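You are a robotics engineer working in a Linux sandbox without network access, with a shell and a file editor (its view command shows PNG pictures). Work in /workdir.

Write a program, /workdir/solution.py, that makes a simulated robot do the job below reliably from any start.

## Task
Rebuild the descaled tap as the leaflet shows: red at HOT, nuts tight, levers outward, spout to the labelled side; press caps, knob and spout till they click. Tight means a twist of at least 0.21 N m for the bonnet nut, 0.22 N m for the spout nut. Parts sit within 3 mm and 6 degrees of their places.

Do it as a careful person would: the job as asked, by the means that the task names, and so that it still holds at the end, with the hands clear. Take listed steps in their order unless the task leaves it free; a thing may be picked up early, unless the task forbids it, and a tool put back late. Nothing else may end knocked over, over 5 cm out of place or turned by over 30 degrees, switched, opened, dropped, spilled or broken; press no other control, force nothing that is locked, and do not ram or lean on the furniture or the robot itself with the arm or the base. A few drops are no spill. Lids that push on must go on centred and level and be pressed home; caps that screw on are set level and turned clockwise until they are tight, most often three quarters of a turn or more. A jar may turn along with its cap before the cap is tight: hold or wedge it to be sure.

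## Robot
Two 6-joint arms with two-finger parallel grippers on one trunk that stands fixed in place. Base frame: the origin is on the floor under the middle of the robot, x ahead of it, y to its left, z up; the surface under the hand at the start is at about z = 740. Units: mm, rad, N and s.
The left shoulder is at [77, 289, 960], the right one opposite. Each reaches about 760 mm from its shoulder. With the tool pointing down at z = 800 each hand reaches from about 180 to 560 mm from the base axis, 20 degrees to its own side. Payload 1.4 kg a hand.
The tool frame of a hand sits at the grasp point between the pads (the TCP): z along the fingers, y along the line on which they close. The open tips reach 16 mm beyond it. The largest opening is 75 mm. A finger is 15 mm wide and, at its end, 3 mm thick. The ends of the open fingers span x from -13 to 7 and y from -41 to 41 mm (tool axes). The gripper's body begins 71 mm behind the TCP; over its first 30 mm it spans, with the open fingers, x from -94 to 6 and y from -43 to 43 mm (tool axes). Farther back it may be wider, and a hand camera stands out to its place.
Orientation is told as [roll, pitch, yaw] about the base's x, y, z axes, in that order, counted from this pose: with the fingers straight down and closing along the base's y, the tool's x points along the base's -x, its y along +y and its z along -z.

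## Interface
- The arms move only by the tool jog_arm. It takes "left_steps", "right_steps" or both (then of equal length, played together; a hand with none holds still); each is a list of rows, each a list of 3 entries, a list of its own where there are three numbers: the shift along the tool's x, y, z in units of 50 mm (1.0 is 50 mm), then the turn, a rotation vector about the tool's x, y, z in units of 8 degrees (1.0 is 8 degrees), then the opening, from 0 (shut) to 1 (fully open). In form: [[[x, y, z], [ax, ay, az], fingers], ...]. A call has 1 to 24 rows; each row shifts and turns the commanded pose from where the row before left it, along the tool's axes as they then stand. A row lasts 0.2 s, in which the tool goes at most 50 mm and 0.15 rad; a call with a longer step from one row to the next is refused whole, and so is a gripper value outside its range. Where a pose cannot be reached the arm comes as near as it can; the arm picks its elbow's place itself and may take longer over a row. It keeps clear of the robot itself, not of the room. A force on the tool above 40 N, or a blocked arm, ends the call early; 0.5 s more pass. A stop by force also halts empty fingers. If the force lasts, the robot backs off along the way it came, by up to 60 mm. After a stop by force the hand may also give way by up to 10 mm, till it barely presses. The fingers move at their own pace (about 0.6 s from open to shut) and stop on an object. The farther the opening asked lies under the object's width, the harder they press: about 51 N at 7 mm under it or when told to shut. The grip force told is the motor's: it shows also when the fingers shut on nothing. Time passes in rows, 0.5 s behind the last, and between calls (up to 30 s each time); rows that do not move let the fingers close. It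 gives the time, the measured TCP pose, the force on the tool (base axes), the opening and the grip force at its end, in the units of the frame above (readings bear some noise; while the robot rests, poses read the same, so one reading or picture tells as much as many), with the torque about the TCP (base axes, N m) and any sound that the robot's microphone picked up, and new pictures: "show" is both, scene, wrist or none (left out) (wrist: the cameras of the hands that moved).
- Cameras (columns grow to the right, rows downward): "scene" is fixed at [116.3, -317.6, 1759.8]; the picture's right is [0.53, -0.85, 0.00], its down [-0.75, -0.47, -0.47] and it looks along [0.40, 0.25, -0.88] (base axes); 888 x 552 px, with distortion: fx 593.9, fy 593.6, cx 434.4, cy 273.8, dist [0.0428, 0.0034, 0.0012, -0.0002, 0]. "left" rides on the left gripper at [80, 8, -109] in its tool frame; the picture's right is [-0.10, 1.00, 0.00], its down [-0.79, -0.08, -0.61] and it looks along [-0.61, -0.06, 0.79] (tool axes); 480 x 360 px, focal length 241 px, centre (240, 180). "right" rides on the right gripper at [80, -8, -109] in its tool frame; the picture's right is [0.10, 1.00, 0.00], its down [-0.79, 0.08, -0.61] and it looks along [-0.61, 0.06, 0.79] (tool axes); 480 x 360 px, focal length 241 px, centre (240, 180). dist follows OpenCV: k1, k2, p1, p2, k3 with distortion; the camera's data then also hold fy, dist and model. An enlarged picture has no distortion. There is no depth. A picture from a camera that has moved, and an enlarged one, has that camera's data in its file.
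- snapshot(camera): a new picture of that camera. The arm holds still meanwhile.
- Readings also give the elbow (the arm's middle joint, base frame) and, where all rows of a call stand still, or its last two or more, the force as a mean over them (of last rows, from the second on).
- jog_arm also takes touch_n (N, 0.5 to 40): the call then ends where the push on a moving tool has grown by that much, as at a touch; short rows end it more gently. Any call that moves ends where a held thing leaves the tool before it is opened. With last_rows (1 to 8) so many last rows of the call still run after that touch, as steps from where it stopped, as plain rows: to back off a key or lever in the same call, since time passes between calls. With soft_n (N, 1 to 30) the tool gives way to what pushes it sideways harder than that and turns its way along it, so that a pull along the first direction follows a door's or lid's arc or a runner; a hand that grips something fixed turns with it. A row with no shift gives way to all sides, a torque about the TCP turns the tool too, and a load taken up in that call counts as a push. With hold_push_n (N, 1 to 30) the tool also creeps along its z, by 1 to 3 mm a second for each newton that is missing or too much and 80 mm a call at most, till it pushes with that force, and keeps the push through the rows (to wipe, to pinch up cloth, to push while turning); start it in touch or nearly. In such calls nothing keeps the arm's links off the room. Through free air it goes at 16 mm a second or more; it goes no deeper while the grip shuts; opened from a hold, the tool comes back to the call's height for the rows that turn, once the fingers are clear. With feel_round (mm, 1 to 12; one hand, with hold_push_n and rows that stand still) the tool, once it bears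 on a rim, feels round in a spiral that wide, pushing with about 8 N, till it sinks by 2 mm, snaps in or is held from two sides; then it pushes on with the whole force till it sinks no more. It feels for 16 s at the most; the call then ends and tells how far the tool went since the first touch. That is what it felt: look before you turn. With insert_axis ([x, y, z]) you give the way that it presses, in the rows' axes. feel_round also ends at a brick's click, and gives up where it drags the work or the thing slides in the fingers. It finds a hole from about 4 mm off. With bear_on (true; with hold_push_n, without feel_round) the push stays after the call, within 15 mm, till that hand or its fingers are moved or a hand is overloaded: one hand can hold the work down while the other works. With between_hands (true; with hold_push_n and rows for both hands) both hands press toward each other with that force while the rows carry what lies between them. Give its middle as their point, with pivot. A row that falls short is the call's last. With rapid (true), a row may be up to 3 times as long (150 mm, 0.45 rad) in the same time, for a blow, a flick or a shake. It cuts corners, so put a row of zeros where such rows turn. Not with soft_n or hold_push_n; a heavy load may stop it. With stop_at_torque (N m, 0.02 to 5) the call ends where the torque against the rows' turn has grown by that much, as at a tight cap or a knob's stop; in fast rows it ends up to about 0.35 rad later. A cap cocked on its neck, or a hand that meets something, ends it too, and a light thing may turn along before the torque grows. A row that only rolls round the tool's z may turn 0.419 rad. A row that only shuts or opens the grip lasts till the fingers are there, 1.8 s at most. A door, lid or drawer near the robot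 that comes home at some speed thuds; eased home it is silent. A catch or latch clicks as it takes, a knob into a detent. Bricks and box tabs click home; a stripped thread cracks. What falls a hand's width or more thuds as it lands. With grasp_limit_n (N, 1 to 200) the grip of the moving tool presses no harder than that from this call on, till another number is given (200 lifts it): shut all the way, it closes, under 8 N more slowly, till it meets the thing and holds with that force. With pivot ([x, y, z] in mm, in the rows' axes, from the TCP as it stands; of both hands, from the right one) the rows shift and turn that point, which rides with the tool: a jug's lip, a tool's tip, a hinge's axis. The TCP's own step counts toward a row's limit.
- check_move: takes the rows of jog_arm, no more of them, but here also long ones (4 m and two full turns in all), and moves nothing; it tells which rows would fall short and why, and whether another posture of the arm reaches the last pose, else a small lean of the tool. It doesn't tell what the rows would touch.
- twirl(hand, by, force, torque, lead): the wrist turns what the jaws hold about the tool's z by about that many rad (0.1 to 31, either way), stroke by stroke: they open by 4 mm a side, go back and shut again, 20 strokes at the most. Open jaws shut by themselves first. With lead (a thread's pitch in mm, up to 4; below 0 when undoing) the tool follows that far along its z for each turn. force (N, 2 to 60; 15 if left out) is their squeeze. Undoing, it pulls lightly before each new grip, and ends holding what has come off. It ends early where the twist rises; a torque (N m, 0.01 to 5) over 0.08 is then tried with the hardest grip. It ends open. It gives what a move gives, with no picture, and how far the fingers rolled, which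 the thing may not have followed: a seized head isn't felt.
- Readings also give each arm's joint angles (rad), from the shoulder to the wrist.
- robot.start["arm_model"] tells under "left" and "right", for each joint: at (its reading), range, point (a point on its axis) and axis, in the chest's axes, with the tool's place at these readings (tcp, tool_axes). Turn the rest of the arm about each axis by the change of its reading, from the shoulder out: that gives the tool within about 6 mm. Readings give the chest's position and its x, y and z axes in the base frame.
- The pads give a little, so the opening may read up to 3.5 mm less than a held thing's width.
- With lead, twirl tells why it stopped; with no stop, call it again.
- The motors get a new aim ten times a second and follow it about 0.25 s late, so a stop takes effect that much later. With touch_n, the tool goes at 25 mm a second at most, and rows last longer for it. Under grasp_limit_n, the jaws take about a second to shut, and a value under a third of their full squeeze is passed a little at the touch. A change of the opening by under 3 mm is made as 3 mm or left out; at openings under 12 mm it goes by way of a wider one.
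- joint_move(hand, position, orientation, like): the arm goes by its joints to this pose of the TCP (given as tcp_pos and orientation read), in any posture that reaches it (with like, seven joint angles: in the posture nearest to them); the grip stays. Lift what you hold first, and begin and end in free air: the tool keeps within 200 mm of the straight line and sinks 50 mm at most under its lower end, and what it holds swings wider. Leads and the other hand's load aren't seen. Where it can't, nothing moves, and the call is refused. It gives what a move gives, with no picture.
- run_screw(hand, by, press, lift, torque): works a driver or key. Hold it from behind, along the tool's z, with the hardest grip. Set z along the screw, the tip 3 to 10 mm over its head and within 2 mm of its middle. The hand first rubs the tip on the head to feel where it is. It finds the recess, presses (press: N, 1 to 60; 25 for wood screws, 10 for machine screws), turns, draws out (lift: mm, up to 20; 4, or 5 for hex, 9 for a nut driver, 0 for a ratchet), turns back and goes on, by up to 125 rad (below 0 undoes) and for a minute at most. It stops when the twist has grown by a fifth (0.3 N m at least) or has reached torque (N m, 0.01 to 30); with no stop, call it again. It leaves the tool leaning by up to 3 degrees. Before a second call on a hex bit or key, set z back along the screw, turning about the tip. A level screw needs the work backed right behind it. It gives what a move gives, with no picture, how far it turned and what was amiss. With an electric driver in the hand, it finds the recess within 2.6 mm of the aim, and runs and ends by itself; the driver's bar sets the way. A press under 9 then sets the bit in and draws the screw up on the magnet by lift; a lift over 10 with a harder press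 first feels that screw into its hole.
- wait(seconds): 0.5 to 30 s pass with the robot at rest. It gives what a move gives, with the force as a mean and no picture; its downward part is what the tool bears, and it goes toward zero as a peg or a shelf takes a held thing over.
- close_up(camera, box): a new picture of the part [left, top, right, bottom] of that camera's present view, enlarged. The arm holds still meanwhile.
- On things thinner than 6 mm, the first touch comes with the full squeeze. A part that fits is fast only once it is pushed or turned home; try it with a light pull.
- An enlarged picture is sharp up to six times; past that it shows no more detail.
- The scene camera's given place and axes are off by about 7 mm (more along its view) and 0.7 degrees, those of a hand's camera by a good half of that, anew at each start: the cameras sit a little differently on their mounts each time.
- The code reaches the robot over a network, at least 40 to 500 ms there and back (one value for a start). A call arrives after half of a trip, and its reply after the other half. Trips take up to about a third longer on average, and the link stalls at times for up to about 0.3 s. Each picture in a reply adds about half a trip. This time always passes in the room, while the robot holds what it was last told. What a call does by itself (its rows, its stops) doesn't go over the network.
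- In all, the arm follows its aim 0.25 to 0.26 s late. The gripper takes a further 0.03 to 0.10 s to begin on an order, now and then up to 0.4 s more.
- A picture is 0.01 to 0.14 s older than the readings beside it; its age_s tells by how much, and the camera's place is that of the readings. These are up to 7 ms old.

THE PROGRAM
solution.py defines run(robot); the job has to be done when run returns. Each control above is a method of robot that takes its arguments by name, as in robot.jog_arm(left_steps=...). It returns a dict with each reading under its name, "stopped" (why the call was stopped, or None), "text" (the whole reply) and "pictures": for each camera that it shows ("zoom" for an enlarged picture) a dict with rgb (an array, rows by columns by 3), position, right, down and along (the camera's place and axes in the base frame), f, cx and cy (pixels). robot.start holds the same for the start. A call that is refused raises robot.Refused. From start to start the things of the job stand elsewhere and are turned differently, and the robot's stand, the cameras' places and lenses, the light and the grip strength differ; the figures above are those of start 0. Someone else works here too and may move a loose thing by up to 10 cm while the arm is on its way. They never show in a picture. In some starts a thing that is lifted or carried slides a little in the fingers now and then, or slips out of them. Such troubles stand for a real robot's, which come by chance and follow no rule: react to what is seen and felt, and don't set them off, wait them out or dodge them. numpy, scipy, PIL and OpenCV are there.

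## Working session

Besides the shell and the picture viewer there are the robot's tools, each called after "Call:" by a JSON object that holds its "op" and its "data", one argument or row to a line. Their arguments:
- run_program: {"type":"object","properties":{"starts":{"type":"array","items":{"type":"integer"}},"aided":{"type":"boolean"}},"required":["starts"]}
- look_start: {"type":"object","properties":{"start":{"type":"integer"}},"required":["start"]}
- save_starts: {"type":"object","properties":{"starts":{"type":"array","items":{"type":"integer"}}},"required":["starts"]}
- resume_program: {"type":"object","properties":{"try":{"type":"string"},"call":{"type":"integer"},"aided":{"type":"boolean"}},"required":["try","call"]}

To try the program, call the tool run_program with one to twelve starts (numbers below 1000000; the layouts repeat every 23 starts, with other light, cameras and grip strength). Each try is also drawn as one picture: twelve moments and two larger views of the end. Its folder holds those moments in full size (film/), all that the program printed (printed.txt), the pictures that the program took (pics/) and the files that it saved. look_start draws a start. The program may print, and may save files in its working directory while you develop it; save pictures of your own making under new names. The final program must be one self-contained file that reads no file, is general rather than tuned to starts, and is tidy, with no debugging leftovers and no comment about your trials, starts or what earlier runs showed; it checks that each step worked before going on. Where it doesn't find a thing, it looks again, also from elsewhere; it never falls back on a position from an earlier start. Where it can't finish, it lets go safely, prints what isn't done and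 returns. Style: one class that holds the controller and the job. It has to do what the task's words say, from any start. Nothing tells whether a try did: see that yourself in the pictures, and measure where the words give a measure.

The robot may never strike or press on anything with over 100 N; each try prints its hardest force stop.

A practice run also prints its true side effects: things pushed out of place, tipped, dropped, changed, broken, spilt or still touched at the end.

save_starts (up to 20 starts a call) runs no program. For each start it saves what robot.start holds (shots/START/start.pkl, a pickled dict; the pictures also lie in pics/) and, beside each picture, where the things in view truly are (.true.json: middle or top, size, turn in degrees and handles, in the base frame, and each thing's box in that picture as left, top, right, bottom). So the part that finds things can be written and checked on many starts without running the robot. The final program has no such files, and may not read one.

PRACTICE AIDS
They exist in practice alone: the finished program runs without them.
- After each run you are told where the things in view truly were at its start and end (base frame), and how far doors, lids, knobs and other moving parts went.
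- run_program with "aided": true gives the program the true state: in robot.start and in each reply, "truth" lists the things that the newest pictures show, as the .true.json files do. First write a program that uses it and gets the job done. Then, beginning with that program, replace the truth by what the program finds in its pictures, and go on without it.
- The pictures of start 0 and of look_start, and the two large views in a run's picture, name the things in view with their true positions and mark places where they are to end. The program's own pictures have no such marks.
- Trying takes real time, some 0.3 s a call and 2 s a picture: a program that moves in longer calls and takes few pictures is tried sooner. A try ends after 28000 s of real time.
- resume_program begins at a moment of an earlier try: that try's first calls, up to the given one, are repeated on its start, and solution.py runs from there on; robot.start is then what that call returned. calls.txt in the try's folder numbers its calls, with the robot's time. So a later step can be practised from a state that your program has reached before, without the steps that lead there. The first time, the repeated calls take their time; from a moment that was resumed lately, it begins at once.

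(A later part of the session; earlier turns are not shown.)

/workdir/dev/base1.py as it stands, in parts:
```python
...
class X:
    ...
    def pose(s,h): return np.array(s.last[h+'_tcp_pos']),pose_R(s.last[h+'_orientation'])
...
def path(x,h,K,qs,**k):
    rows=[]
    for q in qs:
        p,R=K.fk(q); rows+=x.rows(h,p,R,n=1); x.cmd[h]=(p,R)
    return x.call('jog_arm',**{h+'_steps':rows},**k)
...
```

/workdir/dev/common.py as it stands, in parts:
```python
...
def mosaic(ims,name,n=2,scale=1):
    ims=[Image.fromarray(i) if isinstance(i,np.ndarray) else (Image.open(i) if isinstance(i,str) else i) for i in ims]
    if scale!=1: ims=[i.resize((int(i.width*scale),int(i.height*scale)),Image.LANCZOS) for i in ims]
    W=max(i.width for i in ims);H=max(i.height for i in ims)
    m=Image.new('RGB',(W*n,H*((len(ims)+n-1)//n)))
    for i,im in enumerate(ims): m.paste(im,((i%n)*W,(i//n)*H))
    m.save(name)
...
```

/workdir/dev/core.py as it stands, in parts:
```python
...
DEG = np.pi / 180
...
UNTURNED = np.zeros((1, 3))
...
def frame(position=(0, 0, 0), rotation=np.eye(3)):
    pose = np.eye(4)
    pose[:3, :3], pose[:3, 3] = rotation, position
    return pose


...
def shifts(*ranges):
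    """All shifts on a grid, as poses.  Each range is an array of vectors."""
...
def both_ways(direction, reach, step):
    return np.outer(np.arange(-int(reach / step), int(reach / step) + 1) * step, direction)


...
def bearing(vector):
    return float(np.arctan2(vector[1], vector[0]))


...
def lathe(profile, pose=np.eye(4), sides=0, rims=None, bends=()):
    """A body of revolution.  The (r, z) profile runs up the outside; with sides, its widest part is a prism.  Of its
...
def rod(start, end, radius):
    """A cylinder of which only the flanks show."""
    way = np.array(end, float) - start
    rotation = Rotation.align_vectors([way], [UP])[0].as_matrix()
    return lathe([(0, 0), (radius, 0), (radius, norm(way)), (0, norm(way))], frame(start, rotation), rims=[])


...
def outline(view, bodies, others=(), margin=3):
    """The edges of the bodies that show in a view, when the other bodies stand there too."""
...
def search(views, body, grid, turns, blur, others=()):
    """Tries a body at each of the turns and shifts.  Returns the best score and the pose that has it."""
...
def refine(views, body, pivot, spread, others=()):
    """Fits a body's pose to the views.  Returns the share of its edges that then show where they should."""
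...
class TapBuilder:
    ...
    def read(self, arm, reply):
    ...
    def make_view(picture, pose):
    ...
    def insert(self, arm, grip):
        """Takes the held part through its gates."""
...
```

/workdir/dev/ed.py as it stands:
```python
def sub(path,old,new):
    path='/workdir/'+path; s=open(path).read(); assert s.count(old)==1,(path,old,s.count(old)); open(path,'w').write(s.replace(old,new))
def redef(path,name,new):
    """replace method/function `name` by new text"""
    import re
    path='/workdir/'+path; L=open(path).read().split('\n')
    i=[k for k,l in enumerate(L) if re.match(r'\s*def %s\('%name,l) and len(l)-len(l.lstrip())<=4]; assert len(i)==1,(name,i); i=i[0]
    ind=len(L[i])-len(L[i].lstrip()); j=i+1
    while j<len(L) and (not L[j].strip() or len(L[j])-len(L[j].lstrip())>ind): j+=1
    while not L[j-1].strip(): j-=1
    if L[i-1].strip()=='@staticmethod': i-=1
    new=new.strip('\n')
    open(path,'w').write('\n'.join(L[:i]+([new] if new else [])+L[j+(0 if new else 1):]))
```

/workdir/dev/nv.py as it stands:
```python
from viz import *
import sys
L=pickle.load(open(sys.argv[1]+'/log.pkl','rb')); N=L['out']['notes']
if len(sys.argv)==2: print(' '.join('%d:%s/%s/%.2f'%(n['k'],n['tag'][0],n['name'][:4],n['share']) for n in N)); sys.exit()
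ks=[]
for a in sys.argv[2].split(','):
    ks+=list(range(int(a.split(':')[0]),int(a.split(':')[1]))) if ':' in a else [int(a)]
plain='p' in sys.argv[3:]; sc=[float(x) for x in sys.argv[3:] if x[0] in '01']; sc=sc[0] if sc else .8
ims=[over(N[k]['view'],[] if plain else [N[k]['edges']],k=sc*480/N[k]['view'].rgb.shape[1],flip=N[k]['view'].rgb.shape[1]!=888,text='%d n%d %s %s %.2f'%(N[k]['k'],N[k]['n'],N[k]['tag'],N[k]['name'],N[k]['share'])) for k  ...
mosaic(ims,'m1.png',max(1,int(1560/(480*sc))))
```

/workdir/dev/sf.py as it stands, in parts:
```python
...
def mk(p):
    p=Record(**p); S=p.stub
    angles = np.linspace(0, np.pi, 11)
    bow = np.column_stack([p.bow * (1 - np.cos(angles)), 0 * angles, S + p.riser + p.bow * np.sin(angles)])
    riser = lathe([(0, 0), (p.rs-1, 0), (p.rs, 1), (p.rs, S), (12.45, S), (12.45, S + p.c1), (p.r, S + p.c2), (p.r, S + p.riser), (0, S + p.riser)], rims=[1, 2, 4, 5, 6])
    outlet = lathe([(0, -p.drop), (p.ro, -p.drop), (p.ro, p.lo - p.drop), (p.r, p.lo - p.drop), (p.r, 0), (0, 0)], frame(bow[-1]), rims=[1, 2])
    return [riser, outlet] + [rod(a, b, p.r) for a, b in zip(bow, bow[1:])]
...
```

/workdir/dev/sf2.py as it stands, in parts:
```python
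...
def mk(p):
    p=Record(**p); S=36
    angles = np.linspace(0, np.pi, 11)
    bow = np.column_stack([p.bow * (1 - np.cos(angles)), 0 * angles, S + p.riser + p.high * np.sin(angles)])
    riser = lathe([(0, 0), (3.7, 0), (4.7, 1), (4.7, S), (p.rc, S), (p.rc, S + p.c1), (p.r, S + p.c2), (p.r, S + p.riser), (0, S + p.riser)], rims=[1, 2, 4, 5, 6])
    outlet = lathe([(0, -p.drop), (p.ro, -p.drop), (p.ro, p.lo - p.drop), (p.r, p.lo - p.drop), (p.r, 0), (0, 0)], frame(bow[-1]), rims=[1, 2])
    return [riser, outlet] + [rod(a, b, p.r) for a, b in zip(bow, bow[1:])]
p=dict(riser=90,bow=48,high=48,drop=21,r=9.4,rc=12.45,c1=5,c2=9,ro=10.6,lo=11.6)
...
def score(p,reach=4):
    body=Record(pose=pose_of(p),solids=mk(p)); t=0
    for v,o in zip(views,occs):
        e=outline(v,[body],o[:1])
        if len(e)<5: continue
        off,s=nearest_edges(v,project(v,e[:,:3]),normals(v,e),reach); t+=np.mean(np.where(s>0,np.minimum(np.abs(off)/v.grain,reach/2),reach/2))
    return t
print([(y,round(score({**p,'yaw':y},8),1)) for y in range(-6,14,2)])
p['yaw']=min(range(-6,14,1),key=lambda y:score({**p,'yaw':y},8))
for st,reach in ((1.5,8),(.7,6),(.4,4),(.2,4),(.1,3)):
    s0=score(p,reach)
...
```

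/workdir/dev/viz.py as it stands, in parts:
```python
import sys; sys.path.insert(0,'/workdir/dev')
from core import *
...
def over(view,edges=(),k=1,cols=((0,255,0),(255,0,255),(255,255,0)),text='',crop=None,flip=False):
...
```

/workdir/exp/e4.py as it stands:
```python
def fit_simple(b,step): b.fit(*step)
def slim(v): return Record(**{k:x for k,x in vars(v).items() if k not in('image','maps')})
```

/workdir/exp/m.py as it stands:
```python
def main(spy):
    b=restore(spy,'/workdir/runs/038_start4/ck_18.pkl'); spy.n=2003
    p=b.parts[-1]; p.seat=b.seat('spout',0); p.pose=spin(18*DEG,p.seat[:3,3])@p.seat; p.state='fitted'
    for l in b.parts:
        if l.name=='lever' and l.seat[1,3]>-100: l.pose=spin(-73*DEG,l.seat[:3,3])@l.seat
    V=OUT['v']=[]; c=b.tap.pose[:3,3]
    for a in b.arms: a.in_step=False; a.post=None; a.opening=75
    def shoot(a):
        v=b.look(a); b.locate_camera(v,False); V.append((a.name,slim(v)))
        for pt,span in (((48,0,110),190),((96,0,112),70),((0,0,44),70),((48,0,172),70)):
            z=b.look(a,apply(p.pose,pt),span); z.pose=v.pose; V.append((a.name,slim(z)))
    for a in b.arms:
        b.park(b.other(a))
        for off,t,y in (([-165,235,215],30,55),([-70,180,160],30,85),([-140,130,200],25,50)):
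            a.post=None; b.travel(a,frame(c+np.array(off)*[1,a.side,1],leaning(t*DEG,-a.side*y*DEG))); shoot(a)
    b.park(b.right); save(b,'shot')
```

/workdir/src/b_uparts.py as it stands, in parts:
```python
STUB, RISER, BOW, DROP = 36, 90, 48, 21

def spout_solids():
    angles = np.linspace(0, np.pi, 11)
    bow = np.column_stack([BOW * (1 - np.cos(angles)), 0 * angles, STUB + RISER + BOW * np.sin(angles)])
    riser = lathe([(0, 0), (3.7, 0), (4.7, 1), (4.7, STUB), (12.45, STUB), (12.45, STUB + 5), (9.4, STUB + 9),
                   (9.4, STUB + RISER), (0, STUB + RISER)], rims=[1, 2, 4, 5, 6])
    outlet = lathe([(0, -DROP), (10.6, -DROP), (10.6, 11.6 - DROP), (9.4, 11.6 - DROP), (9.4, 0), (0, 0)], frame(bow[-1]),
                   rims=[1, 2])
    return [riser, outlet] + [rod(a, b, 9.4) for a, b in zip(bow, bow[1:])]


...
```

View /workdir/m1.png

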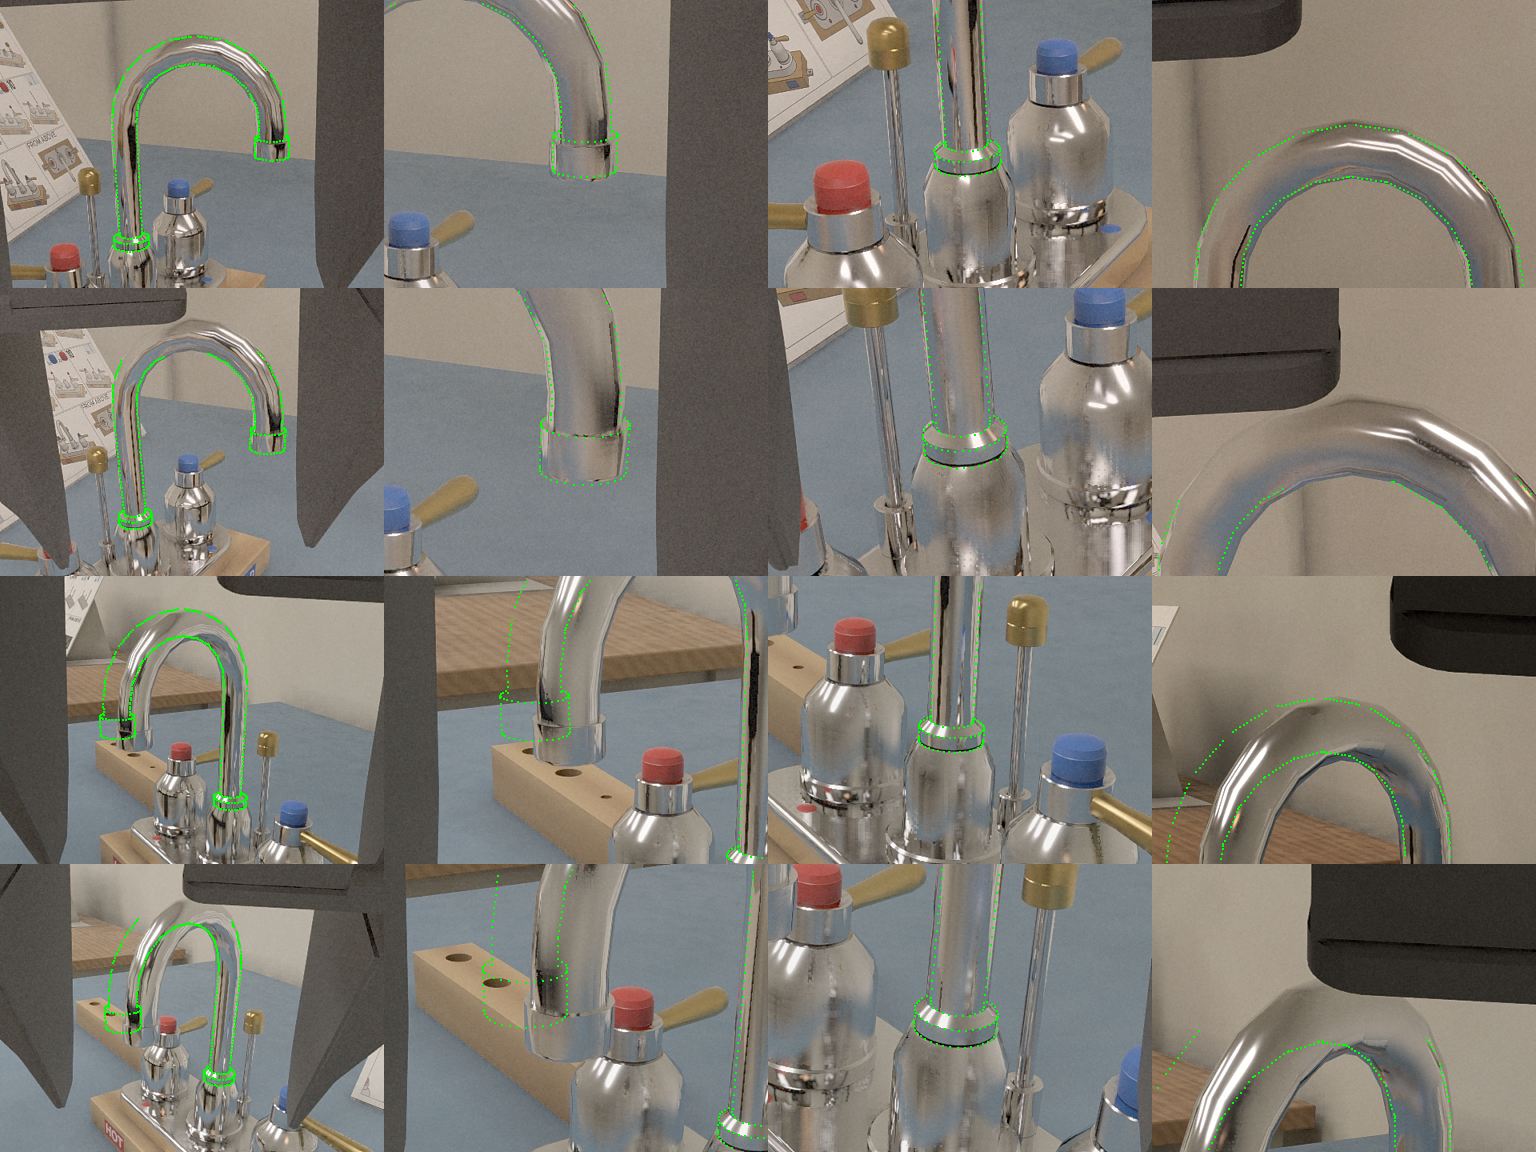

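```bash
cd /workdir && cat > dev/sf3.py <<'E'
from viz import *
G=pickle.load(open('/tmp/g.pkl','rb'))
def full(d):
    w=TapBuilder.make_view(dict(rgb=d['rgb'],f=d['f'],cx=d['centre'][0]+.5,cy=d['centre'][1]+.5),d['pose']); w.grain=d['grain']; return w
vs=[full(g[0][1]) for g in G]
sl=Record(pose=frame([425,-100,740+98+70]),solids=[lathe([(0,0),(10.4,0),(10.4,11.6),(9,11.6),(9,14),(0,14)],rims=[1,2])])
grid=shifts(*(both_ways(a,24,1.) for a in np.eye(3)))
ims=[]
for idx in ([0,1,2],[3,4,5],range(6)):
    b=Record(**vars(sl)); vv=[vs[i] for i in idx]
    s,b.pose=search(vv,b,grid,UNTURNED,3); sh=refine(vv,b,np.zeros(3),[5,5,5,.1,.1,1e-4]); d=b.pose[:3,3]-[520,-100,838]
    print(idx,round(s,2),round(sh,2),d,np.hypot(*d[:2]),bearing(d)/DEG,b.pose[:3,2])
mosaic([over(v,[outline(v,[b])],k=1,flip=True) for v in vs],'m1.png',3)
E
python3 dev/sf3.py; tail -5 runs/040_start4/printed.txt
```

```text
[0, 1, 2] 0.35 0.6 [-98.56 -23.44  67.55] 101.30762675864747 -166.62052509327782 [-0.01 -0.02  1.  ]
[3, 4, 5] 0.54 0.68 [-89.12 -23.13  59.86] 92.06977232508612 -165.44791815007446 [0.01 0.02 1.  ]
range(0, 6) 0.3 0.56 [-89.79 -23.89  60.23] 92.91128167181611 -165.09958104876364 [0.04 0.01 1.  ]
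    tap seen 0.69 [ 0.25 -2.82 -0.04]
    tap seen 0.65 [-0.77 -0.46  1.6 ]
    tap seen 0.75 [-0.5  -3.06 -1.02]
== checkpoint shot call 2049 t 3704.1
calls 2049 sim t 3704.1 real 37 cpu 3
```

View /workdir/m1.png

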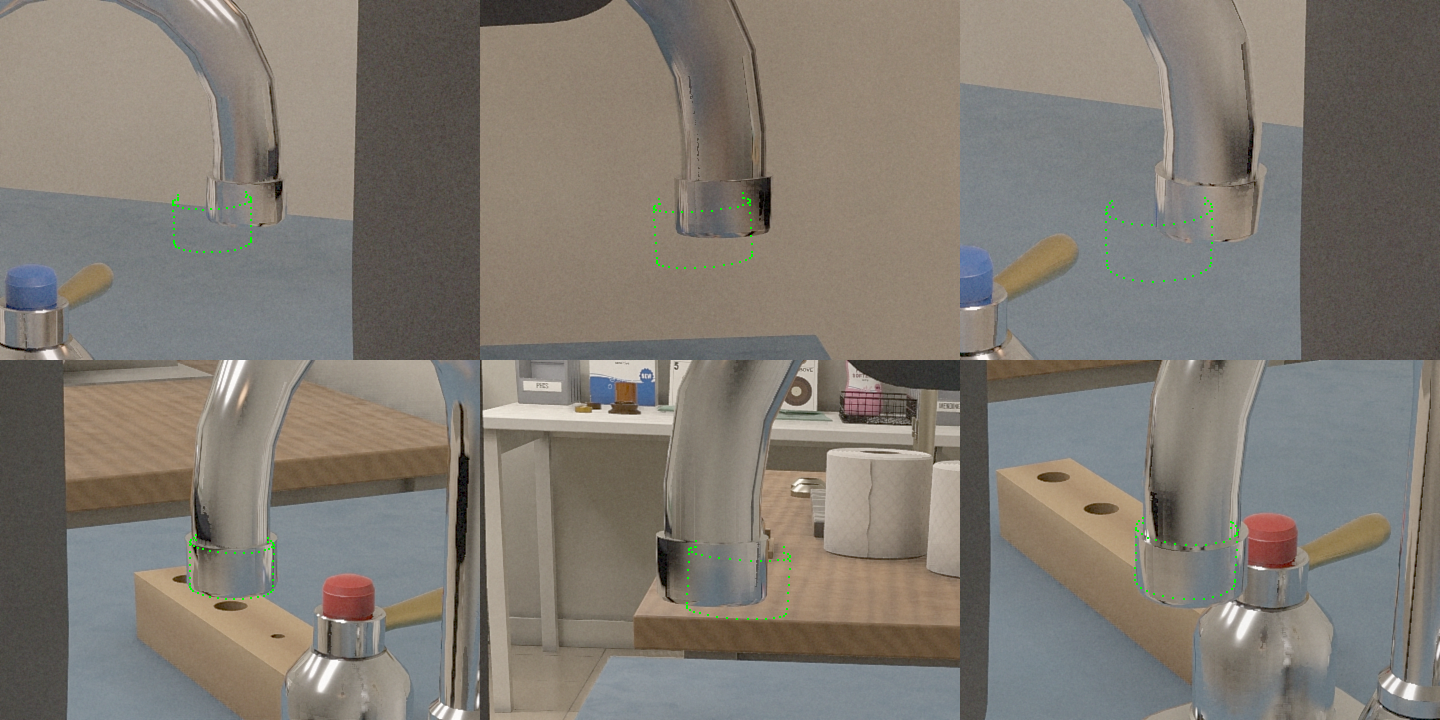

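```bash
cd /workdir && sed -i 's/frame(\[425,-100,740+98+70\])/frame([425,-140,740+98+65])/' dev/sf3.py && python3 dev/sf3.py
```

```text
[0, 1, 2] 0.61 0.84 [-94.69 -35.53  64.59] 101.13155334486025 -159.4333773937558 [ 0.01 -0.03  1.  ]
[3, 4, 5] 0.74 0.84 [-94.29 -35.81  64.74] 100.8615836262993 -159.20644724546858 [-0.   -0.01  1.  ]
range(0, 6) 0.66 0.86 [-94.72 -35.3   64.73] 101.08021955259218 -159.56186395212222 [ 0.01 -0.03  1.  ]
```

```bash
cd /workdir && python3 - <<'E'
s=open('dev/sf2.py').read()
s=s.replace("print([(y,round(score({**p,'yaw':y},8),1)) for y in range(-6,14,2)])\n","").replace("p['yaw']=min(range(-6,14,1),key=lambda y:score({**p,'yaw':y},8))","p.update(yaw=20.5,bow=50.5,high=50.5,riser=85,drop=20.3,r=9.2,ro=10.9)")
open('dev/sf2.py','w').write(s)
E
python3 dev/sf2.py | tail -5
```

```text
{'riser': 83.5, 'bow': 49.0, 'high': 50.5, 'drop': 20.3, 'r': 8.75, 'rc': 12.0, 'c1': 5.75, 'c2': 8.25, 'ro': 9.1, 'lo': 13.1, 'yaw': 19.0, 'x': 0, 'y': 0, 'z': 0, 'a': 0.45, 'b': 0} 18.96720198253782
{'riser': 83.5, 'bow': 48.3, 'high': 50.5, 'drop': 19.6, 'r': 8.75, 'rc': 12.21, 'c1': 5.75, 'c2': 8.6, 'ro': 9.31, 'lo': 12.4, 'yaw': 18.3, 'x': 0, 'y': -0.7, 'z': 0, 'a': 0.45, 'b': 0} 13.628537974917318
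{'riser': 83.5, 'bow': 48.3, 'high': 50.5, 'drop': 19.6, 'r': 8.87, 'rc': 12.45, 'c1': 5.75, 'c2': 8.6, 'ro': 9.31, 'lo': 12.0, 'yaw': 18.3, 'x': 0, 'y': -0.7, 'z': 0, 'a': 0.45, 'b': 0} 10.856563266168218
{'riser': 83.5, 'bow': 48.3, 'high': 50.5, 'drop': 19.4, 'r': 8.87, 'rc': 12.51, 'c1': 5.85, 'c2': 8.6, 'ro': 9.49, 'lo': 11.8, 'yaw': 18.3, 'x': 0, 'y': -0.8, 'z': 0, 'a': 0.45, 'b': 0} 10.730719991318017
{'riser': 83.5, 'bow': 48.4, 'high': 50.4, 'drop': 19.3, 'r': 8.87, 'rc': 12.51, 'c1': 5.85, 'c2': 8.65, 'ro': 9.46, 'lo': 11.7, 'yaw': 18.4, 'x': 0, 'y': -0.8, 'z': 0, 'a': 0.45, 'b': 0} 9.548463773239718
```

View /workdir/m1.png

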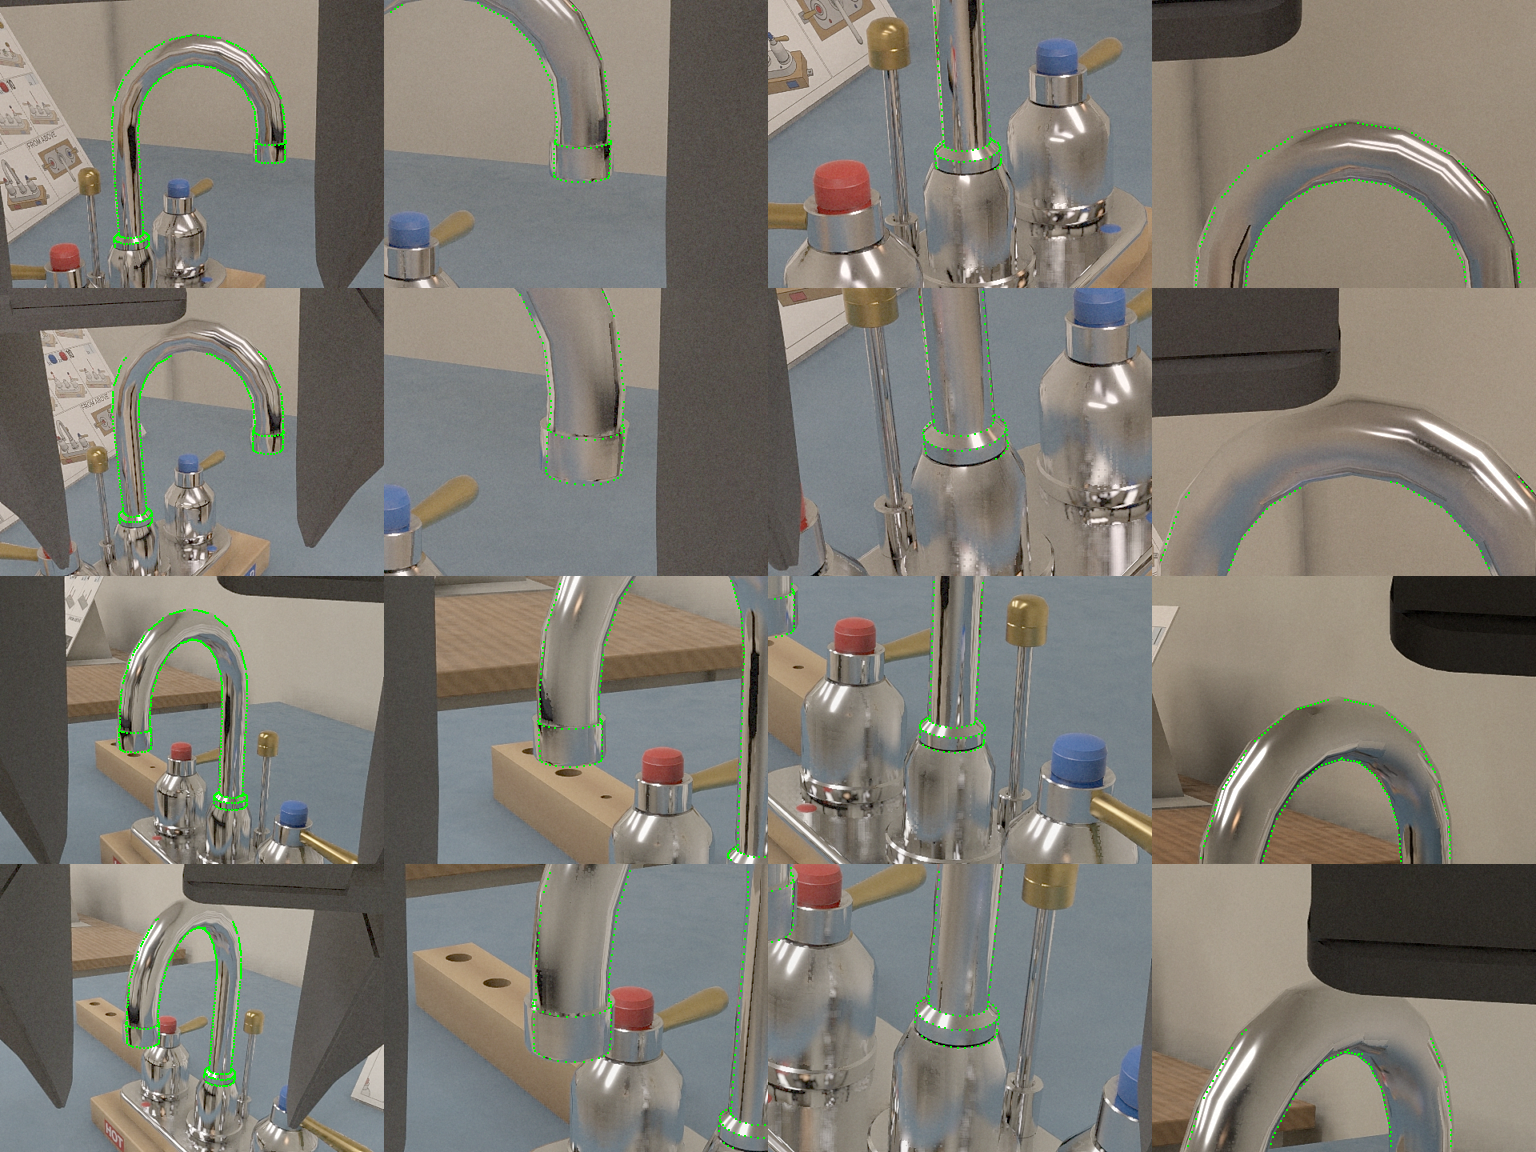

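```bash
cd /workdir && python3 - <<'E'
s=open('dev/sf2.py').read()
s=s.replace("p.update(yaw=20.5,bow=50.5,high=50.5,riser=85,drop=20.3,r=9.2,ro=10.9)","p.update(yaw=18.4,bow=48,high=48,riser=86,drop=22,r=9,ro=10.4,lo=12,c1=6,c2=9,rc=12.5,y=-.5,a=.3)").replace("((1.5,8),(.7,6),(.4,4),(.2,4),(.1,3))","((.4,4),(.2,4),(.1,3))").replace("p.riser + p.high * np.sin","p.riser + p.bow * np.sin")
open('dev/sf2.py','w').write(s)
E
python3 dev/sf2.py | tail -3; python3 - <<'E'
import json,glob
for f in sorted(glob.glob('/workdir/shots/[0-3]/pics/*scene*.true.json'))[:4]:
    for t in json.load(open(f)) if isinstance(json.load(open(f)),list) else json.load(open(f)).get('things',[]):
        if 'spout' in str(t.get('name')) and 'nut' not in t['name']: print(t)
E
```

```text
{'riser': 86.4, 'bow': 48, 'high': 48, 'drop': 22, 'r': 8.88, 'rc': 12.5, 'c1': 5.8, 'c2': 8.6, 'ro': 10.04, 'lo': 12, 'yaw': 18.0, 'x': 0, 'y': -0.5, 'z': 0, 'a': 0.3, 'b': 0} 11.1594518963979
{'riser': 86.4, 'bow': 48, 'high': 48, 'drop': 22.2, 'r': 8.88, 'rc': 12.5, 'c1': 5.8, 'c2': 8.6, 'ro': 10.04, 'lo': 11.8, 'yaw': 17.8, 'x': 0, 'y': -0.5, 'z': 0, 'a': 0.3, 'b': 0} 11.13382259720447
{'riser': 86.4, 'bow': 48, 'high': 48, 'drop': 22.1, 'r': 8.85, 'rc': 12.5, 'c1': 5.85, 'c2': 8.6, 'ro': 10.04, 'lo': 11.8, 'yaw': 17.8, 'x': 0, 'y': -0.5, 'z': 0, 'a': 0.3, 'b': 0} 9.80407679361685
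{'name': 'spout seal', 'centre': [362.0, 84.0, 745.0], 'size': [25.0, 25.0, 10.0], 'yaw': -57.0, 'tilt': 0, 'foot_top_z': [740.0, 750.0], 'box': [315, 321, 329, 335]}
{'name': 'spout seal', 'centre': [397.0, 54.0, 745.0], 'size': [25.0, 25.0, 10.0], 'yaw': -74.0, 'tilt': 0, 'foot_top_z': [740.0, 750.0], 'box': [345, 277, 358, 290]}
{'name': 'spout seal', 'centre': [362.0, -52.0, 745.0], 'size': [25.0, 25.0, 10.0], 'yaw': -80.0, 'tilt': 0, 'foot_top_z': [740.0, 750.0], 'box': [395, 266, 406, 276]}
{'name': 'spout seal', 'centre': [360.0, -12.0, 745.0], 'size': [25.0, 25.0, 10.0], 'yaw': -68.0, 'tilt': 0, 'foot_top_z': [740.0, 750.0], 'box': [351, 297, 362, 308]}
```

```bash
cd /workdir && python3 - <<'E'
import sys; sys.path.insert(0,'/workdir/dev')
from ed import *
sub('src/b_uparts.py','XXXX','XXXX') if 0 else None
import re
s=open('/workdir/src/b_tap.py').read(); print('spout_solids' in s)
s=open('/workdir/src/b_uparts.py').read(); print(s[:900])
E
python3 dev/nv.py runs/039_start4; grep -v "bear\|dip" runs/039_start4/printed.txt | head -70
```

```text
False


STUB, RISER, BOW, DROP = 36, 90, 48, 21


def spout_solids():
    angles = np.linspace(0, np.pi, 11)
    bow = np.column_stack([BOW * (1 - np.cos(angles)), 0 * angles, STUB + RISER + BOW * np.sin(angles)])
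    riser = lathe([(0, 0), (3.7, 0), (4.7, 1), (4.7, STUB), (12.45, STUB), (12.45, STUB + 5), (9.4, STUB + 9),
                   (9.4, STUB + RISER), (0, STUB + RISER)], rims=[1, 2, 4, 5, 6])
    outlet = lathe([(0, -DROP), (10.6, -DROP), (10.6, 11.6 - DROP), (9.4, 11.6 - DROP), (9.4, 0), (0, 0)], frame(bow[-1]),
                   rims=[1, 2])
    return [riser, outlet] + [rod(a, b, 9.4) for a, b in zip(bow, bow[1:])]


SHAPES = {
    'ring': [lathe([(14.3, 0), (24, 0), (24.45, 0.45), (24.45, 6.9), (23.5, 8), (14.3, 8), (13.55, 7.1), (13.55, 0.8)],
                   rims=[2, 3, 4, 5, 6, 7])],
    'washer': [lathe([(3.5, 0), (7.8, 0), (8.25, 0.45), (8.25, 9.55), (7.8, 10), (4.3, 10
0:m/spou/0.55 1:m/tap/0.95 2:m/tap/0.95 3:m/tap/0.95 4:m/spou/0.62 5:m/spou/0.53 6:m/tap/0.98 7:m/tap/0.98 8:m/tap/0.98 9:m/spou/0.58 10:m/spou/0.42 11:m/tap/0.99 12:m/tap/0.99 13:m/tap/0.99 14:m/tap/0.99 15:m/tap/0.99 16:m/tap/0.99 17:m/spou/0.63 18:m/spou/0.51 19:m/tap/1.00 20:m/tap/1.00 21:m/tap/1.00 22:m/spou/0.70 23:m/spou/0.62 24:m/spou/0.57 25:r/cap/0.61 26:r/cap/0.87 27:m/spou/0.54 28:m/spou/0.54 29:m/spou/0.54 30:m/spou/0.54 31:m/spou/0.51 32:m/spou/0.51 33:m/spou/0.51 34:m/spou/0.51 35:r/cap/0.68 36:r/cap/0.85 37:m/spou/0.56 38:m/spou/0.56 39:m/spou/0.56 40:m/spou/0.56 41:m/spou/0.54 42:m/spou/0.54 43:m/spou/0.54 44:m/spou/0.54 45:r/cap/0.63 46:r/cap/0.84 47:m/spou/0.54 48:m/spou/0.54 49:m/spou/0.54 50:m/spou/0.54 51:m/spou/0.54 52:m/spou/0.54 53:m/spou/0.54 54:m/spou/0.54 55:r/cap/0.67 56:r/cap/0.84 57:m/spou/0.53 58:m/spou/0.53 59:m/spou/0.53 60:m/spou/0.53 61:m/spou/0.53 62:m/spou/0.53 63:m/spou/0.53 64:m/spou/0.53 65:r/cap/0.64 66:r/cap/0.83 67:m/spou/0.52 68:m/spou/0.52 69:m/spou/0.52 70:m/spou/0.52 71:m/spou/0.54 72:m/spou/0.54 73:m/spou/0.54 74:m/spou/0.54 75:r/cap/0.63 76:r/cap/0.82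 77:m/spou/0.52 78:m/spou/0.52 79:m/spou/0.52 80:m/spou/0.52 81:m/spou/0.55 82:m/spou/0.55 83:m/spou/0.55 84:m/spou/0.55 85:r/cap/0.59 86:r/cap/0.83 87:m/spou/0.60 88:m/spou/0.60 89:m/spou/0.60 90:m/spou/0.60 91:m/spou/0.57 92:m/spou/0.57 93:m/spou/0.57 94:m/spou/0.57 95:r/cap/0.64 96:r/cap/0.83 97:m/spou/0.62 98:m/spou/0.62 99:m/spou/0.62 100:m/spou/0.62 101:m/spou/0.60 102:m/spou/0.60 103:m/spou/0.60 104:m/spou/0.60 105:r/cap/0.73 106:r/cap/0.83 107:m/spou/0.61 108:m/spou/0.61 109:m/spou/0.61 110:m/spou/0.61 111:m/spou/0.64 112:m/spou/0.64 113:m/spou/0.64 114:m/spou/0.64 115:r/cap/0.61 116:r/cap/0.83 117:m/spou/0.71 118:m/spou/0.71 119:m/spou/0.71 120:m/spou/0.71 121:m/spou/0.71 122:m/spou/0.71 123:m/spou/0.71 124:m/spou/0.71 125:r/cap/0.66 126:r/cap/0.83 127:m/spou/0.77 128:m/spou/0.77 129:m/spou/0.77 130:m/spou/0.77 131:r/cap/0.62 132:r/cap/0.82 133:m/spou/0.76 134:m/spou/0.76 135:m/spou/0.76 136:m/spou/0.76 137:r/cap/0.64 138:r/cap/0.83 139:m/spou/0.83 140:m/spou/0.83 141:m/spou/0.83 142:m/spou/0.83 143:r/cap/0.65 144:r/cap/0.83 145:m/spou/0.84 146:m/spou/0.84 147:m/spou/0.84 148:m/spou/0.84 149:r/cap/0.53 150:r/cap/0.84 151:m/spou/0.80 152:m/spou/0.80 153:m/spou/0.80 154:m/spou/0.80 155:r/cap/0.40 156:r/cap/0.86 157:m/spou/0.58 158:m/spou/0.58 159:m/spou/0.58 160:m/spou/0.58 161:m/spou/0.67 162:m/spou/0.67 163:m/spou/0.67 164:m/spou/0.67 165:r/cap/0.62 166:r/cap/0.81 167:m/spou/0.74 168:m/spou/0.74 169:m/spou/0.74 170:m/spou/0.74 171:m/spou/0.51 172:m/tap/1.00 173:m/tap/1.00 174:m/tap/1.00 175:m/tap/1.00 176:m/tap/1.00 177:m/tap/1.00 178:m/tap/1.00 179:m/tap/1.00 180:m/tap/1.00
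## spout left  tilt 68 yaw -64 -65 call 1760
spout: it is not where it was
    found spout  [581.3 108.5 749.2] -176 1.25
## spout left  tilt 68 yaw -61 -65 call 1778
    take 40 [576.85  96.18 750.61] [-11.87  44.08  12.76  -0.73   1.56  13.62]
spout: it is not where it was
    found spout  [574.6 105.3 752. ] -148 1.22
## spout left  tilt 68 yaw -33 -65 call 1792
    take 40 [570.81  92.01 752.64] [-22.54  37.18  13.92   1.6    0.9  -15.65]
spout: it is not where it was
    found spout  [573.8 105.6 752.8] -116 1.27
## spout left  tilt 68 yaw -6 -70 call 1810
    take 40 [591.19 108.83 751.13] [-55.29  -3.64  17.44  -1.54  -1.54   8.8 ]
spout: it is not where it was
    found spout  [577.5 110.9 753.1] -98 1.58
## spout left  tilt 68 yaw 7 -75 call 1824
    take 40 [577.24 111.45 752.95] [-36.05  -8.27  17.83   0.02  -2.62   1.21]
    take 14 [573.38 111.82 752.81] [-10.67  -2.57   6.97  -0.66  -0.79  -4.21]
    take 3 [578.58 110.03 752.79] [-6.88  1.09  3.48 -0.48 -0.17  1.88]
    settled [-0.83 -0.06  0.24 -2.47  0.07 -0.99]
    width 18.1 53.2
    held cam [-3.97 -1.72 -0.89] grip change [ -0.6    2.2    2.05  -1.17   0.   -13.57] [0.54 0.46]
    line_up 98 h 9.9 [ 4.92 -4.91 -5.89  0.05 -1.18 12.15]
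    held cam [-3.19 -0.77 -2.04] grip change [ 0.77 -0.73 -0.22 -0.38 -0.12  6.6 ] [0.56 0.49]
    line_up 98 h 1.4 [-2.28 -3.68 -0.    0.66 -1.   -7.8 ]
    held cam [-4.02 -1.31 -1.82] grip change [-2.1  -2.57 -3.56  0.39  0.16 -0.53] [0.54 0.49]
    line_up 98 h -2.7 [ 0.11 -0.81  6.66  0.21 -1.26 -1.96]
    held cam [-4.   -0.66 -1.77] grip change [-0.26 -0.64  2.61 -0.03 -0.08  3.67] [0.53 0.48]
    line_up 98 h 6.3 [ 1.14 -0.21 -0.    0.54 -0.7  -5.4 ]
    held cam [-3.61 -0.89 -1.89] grip change [-0.42 -0.02 -0.36  0.46  0.28 -6.65] [0.52 0.49]
    line_up 98 h 8.4 [ 0.99  3.66 -4.43 -1.26  1.74  7.97]
    held cam [-4.96 -2.65 -2.3 ] grip change [ 0.14  0.32  0.41 -1.37  0.52  3.76] [0.52 0.5 ]
    line_up 98 h 2.9 [ 0.3   0.12 -0.    1.28 -0.55 -3.54]
    held cam [-5.22 -1.88 -1.63] grip change [ 0.05 -1.36  0.67 -0.91  0.46 -3.34] [0.6  0.52]
    line_up 98 h 4.1 [ 0.65  0.22 -0.    0.61 -0.22  3.19]
    held cam [-4.32 -1.34 -2.28] grip change [-0.39  0.13  0.27 -1.52  0.54 -4.74] [0.62 0.55]
    line_up 98 h 3.7 [ 0.28 -0.06 -0.    0.35  0.82  5.03]
    held cam [-4.38 -1.87 -1.95] grip change [-0.12  0.06 -0.05 -0.3   0.06 -3.24] [0.61 0.59]
    line_up 98 h 14.1 [  1.88   4.17 -10.08   0.92   0.91   4.65]
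    held cam [-5.13 -1.64 -2.23] grip change [ 0.14 -0.53  0.   -0.36  0.64  1.35] [0.71 0.66]
    line_up 98 h 2.6 [ 0.47  0.11 -0.   -0.79  0.45 -1.08]
    held cam [-3.92 -2.45 -0.92] grip change [-0.71  0.76  0.05 -0.29  1.09 -4.17] [0.77]
    gate 98 at -7.2 [ 0.04 -0.27  0.    0.7   1.38 -0.  ]
    held cam [-4.21 -2.85  0.23] grip change [ 0.12 -0.17 -0.15  0.21  0.2  -5.68] [0.76]
    held cam [-2.68 -2.44  1.48] grip change [ -0.14   0.33   0.03  -0.17   0.28 -10.53] [0.83]
    held cam [-2.14 -2.09  3.24] grip change [ 0.14 -0.11 -0.03 -0.18  0.02 -5.78] [0.84]
    held cam [-2.49 -0.21  5.65] grip change [ 1.87 -2.89 -0.3  -0.5  -0.12 -5.59] [0.8]
   [1962] jog_arm  ['heard: snap']
    held cam [0.46 0.91 5.77] grip change [ 3.98 -1.06  1.17 -3.55 -3.97  0.34] [0.58 0.62]
    held cam [-2.8  -1.88 -1.52] grip change [-3.49  1.56 -1.09 -0.31  1.78  7.99] [0.74]
    true_up [-0.81  2.35 -0.12  1.67  1.87 23.71]
   [1973] jog_arm stopped in row 16 (left hand): the force on the tool passed its limit at 48 N (the readings are from after the stop); the commanded pose is now the measured one ['stops so far: 1, the hardest at 48 N', 'stopped in row 16 (left hand): the force on the tool passed its limit at 48 N (the readings are from after the stop); the commanded pose is now the measured one']
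spout: the arm stopped: stopped in row 16 (left hand): the force on the tool passed its limit at 48 N (the readings are from after the stop); the commanded pose is now the measured one
   [1974] joint_move  ['stops so far: 1, the hardest at 48 N']
   [1975] jog_arm  ['stops so far: 1, the hardest at 48 N']
   [1976] jog_arm  ['stops so far: 1, the hardest at 48 N']
   [1977] jog_arm  ['stops so far: 1, the hardest at 48 N']
   [1978] jog_arm  ['stops so far: 1, the hardest at 48 N']
   [1979] jog_arm  ['stops so far: 1, the hardest at 48 N']
   [1980] jog_arm  ['stops so far: 1, the hardest at 48 N']
   [1981] joint_move  ['stops so far: 1, the hardest at 48 N']
   [1982] jog_arm  ['stops so far: 1, the hardest at 48 N']
   [1983] jog_arm  ['stops so far: 1, the hardest at 48 N']
spout: it is not where it was
   [1985] joint_move  ['stops so far: 1, the hardest at 48 N']
   [1986] jog_arm  ['stops so far: 1, the hardest at 48 N']
   [1987] jog_arm  ['stops so far: 1, the hardest at 48 N']
   [1988] jog_arm  ['stops so far: 1, the hardest at 48 N']
   [1989] jog_arm  ['stops so far: 1, the hardest at 48 N']
   [1990] joint_move  ['stops so far: 1, the hardest at 48 N']
```

```bash
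cd /workdir && python3 - <<'E'
import sys; sys.path.insert(0,'/workdir/dev')
from ed import *
sub('src/b_uparts.py','STUB, RISER, BOW, DROP = 36, 90, 48, 21','STUB, RISER, BOW, DROP, TUBE = 32, 86.3, 48, 22, 8.9')
redef('src/b_uparts.py','spout_solids','''
def spout_solids():
    angles = np.linspace(0, np.pi, 11)
    bow = np.column_stack([BOW * (1 - np.cos(angles)), 0 * angles, STUB + RISER + BOW * np.sin(angles)])
    riser = lathe([(0, 0), (3.7, 0), (4.7, 1), (4.7, STUB), (12.5, STUB), (12.5, STUB + 5.8), (TUBE, STUB + 8.6),
                   (TUBE, STUB + RISER), (0, STUB + RISER)], rims=[1, 2, 4, 5, 6])
    outlet = lathe([(0, -DROP), (10.1, -DROP), (10.1, 12 - DROP), (TUBE, 12 - DROP), (TUBE, 0), (0, 0)], frame(bow[-1]),
                   rims=[1, 2])
    return [riser, outlet] + [rod(a, b, TUBE) for a, b in zip(bow, bow[1:])]
''')
E
dev/mk.sh exp/lib.py exp/e4.py exp/m.py; python3 dev/nv.py runs/039_start4 0,4,22,23,24,27:31,117:121,139:143 0.8 p
```

```text
(no output)
```

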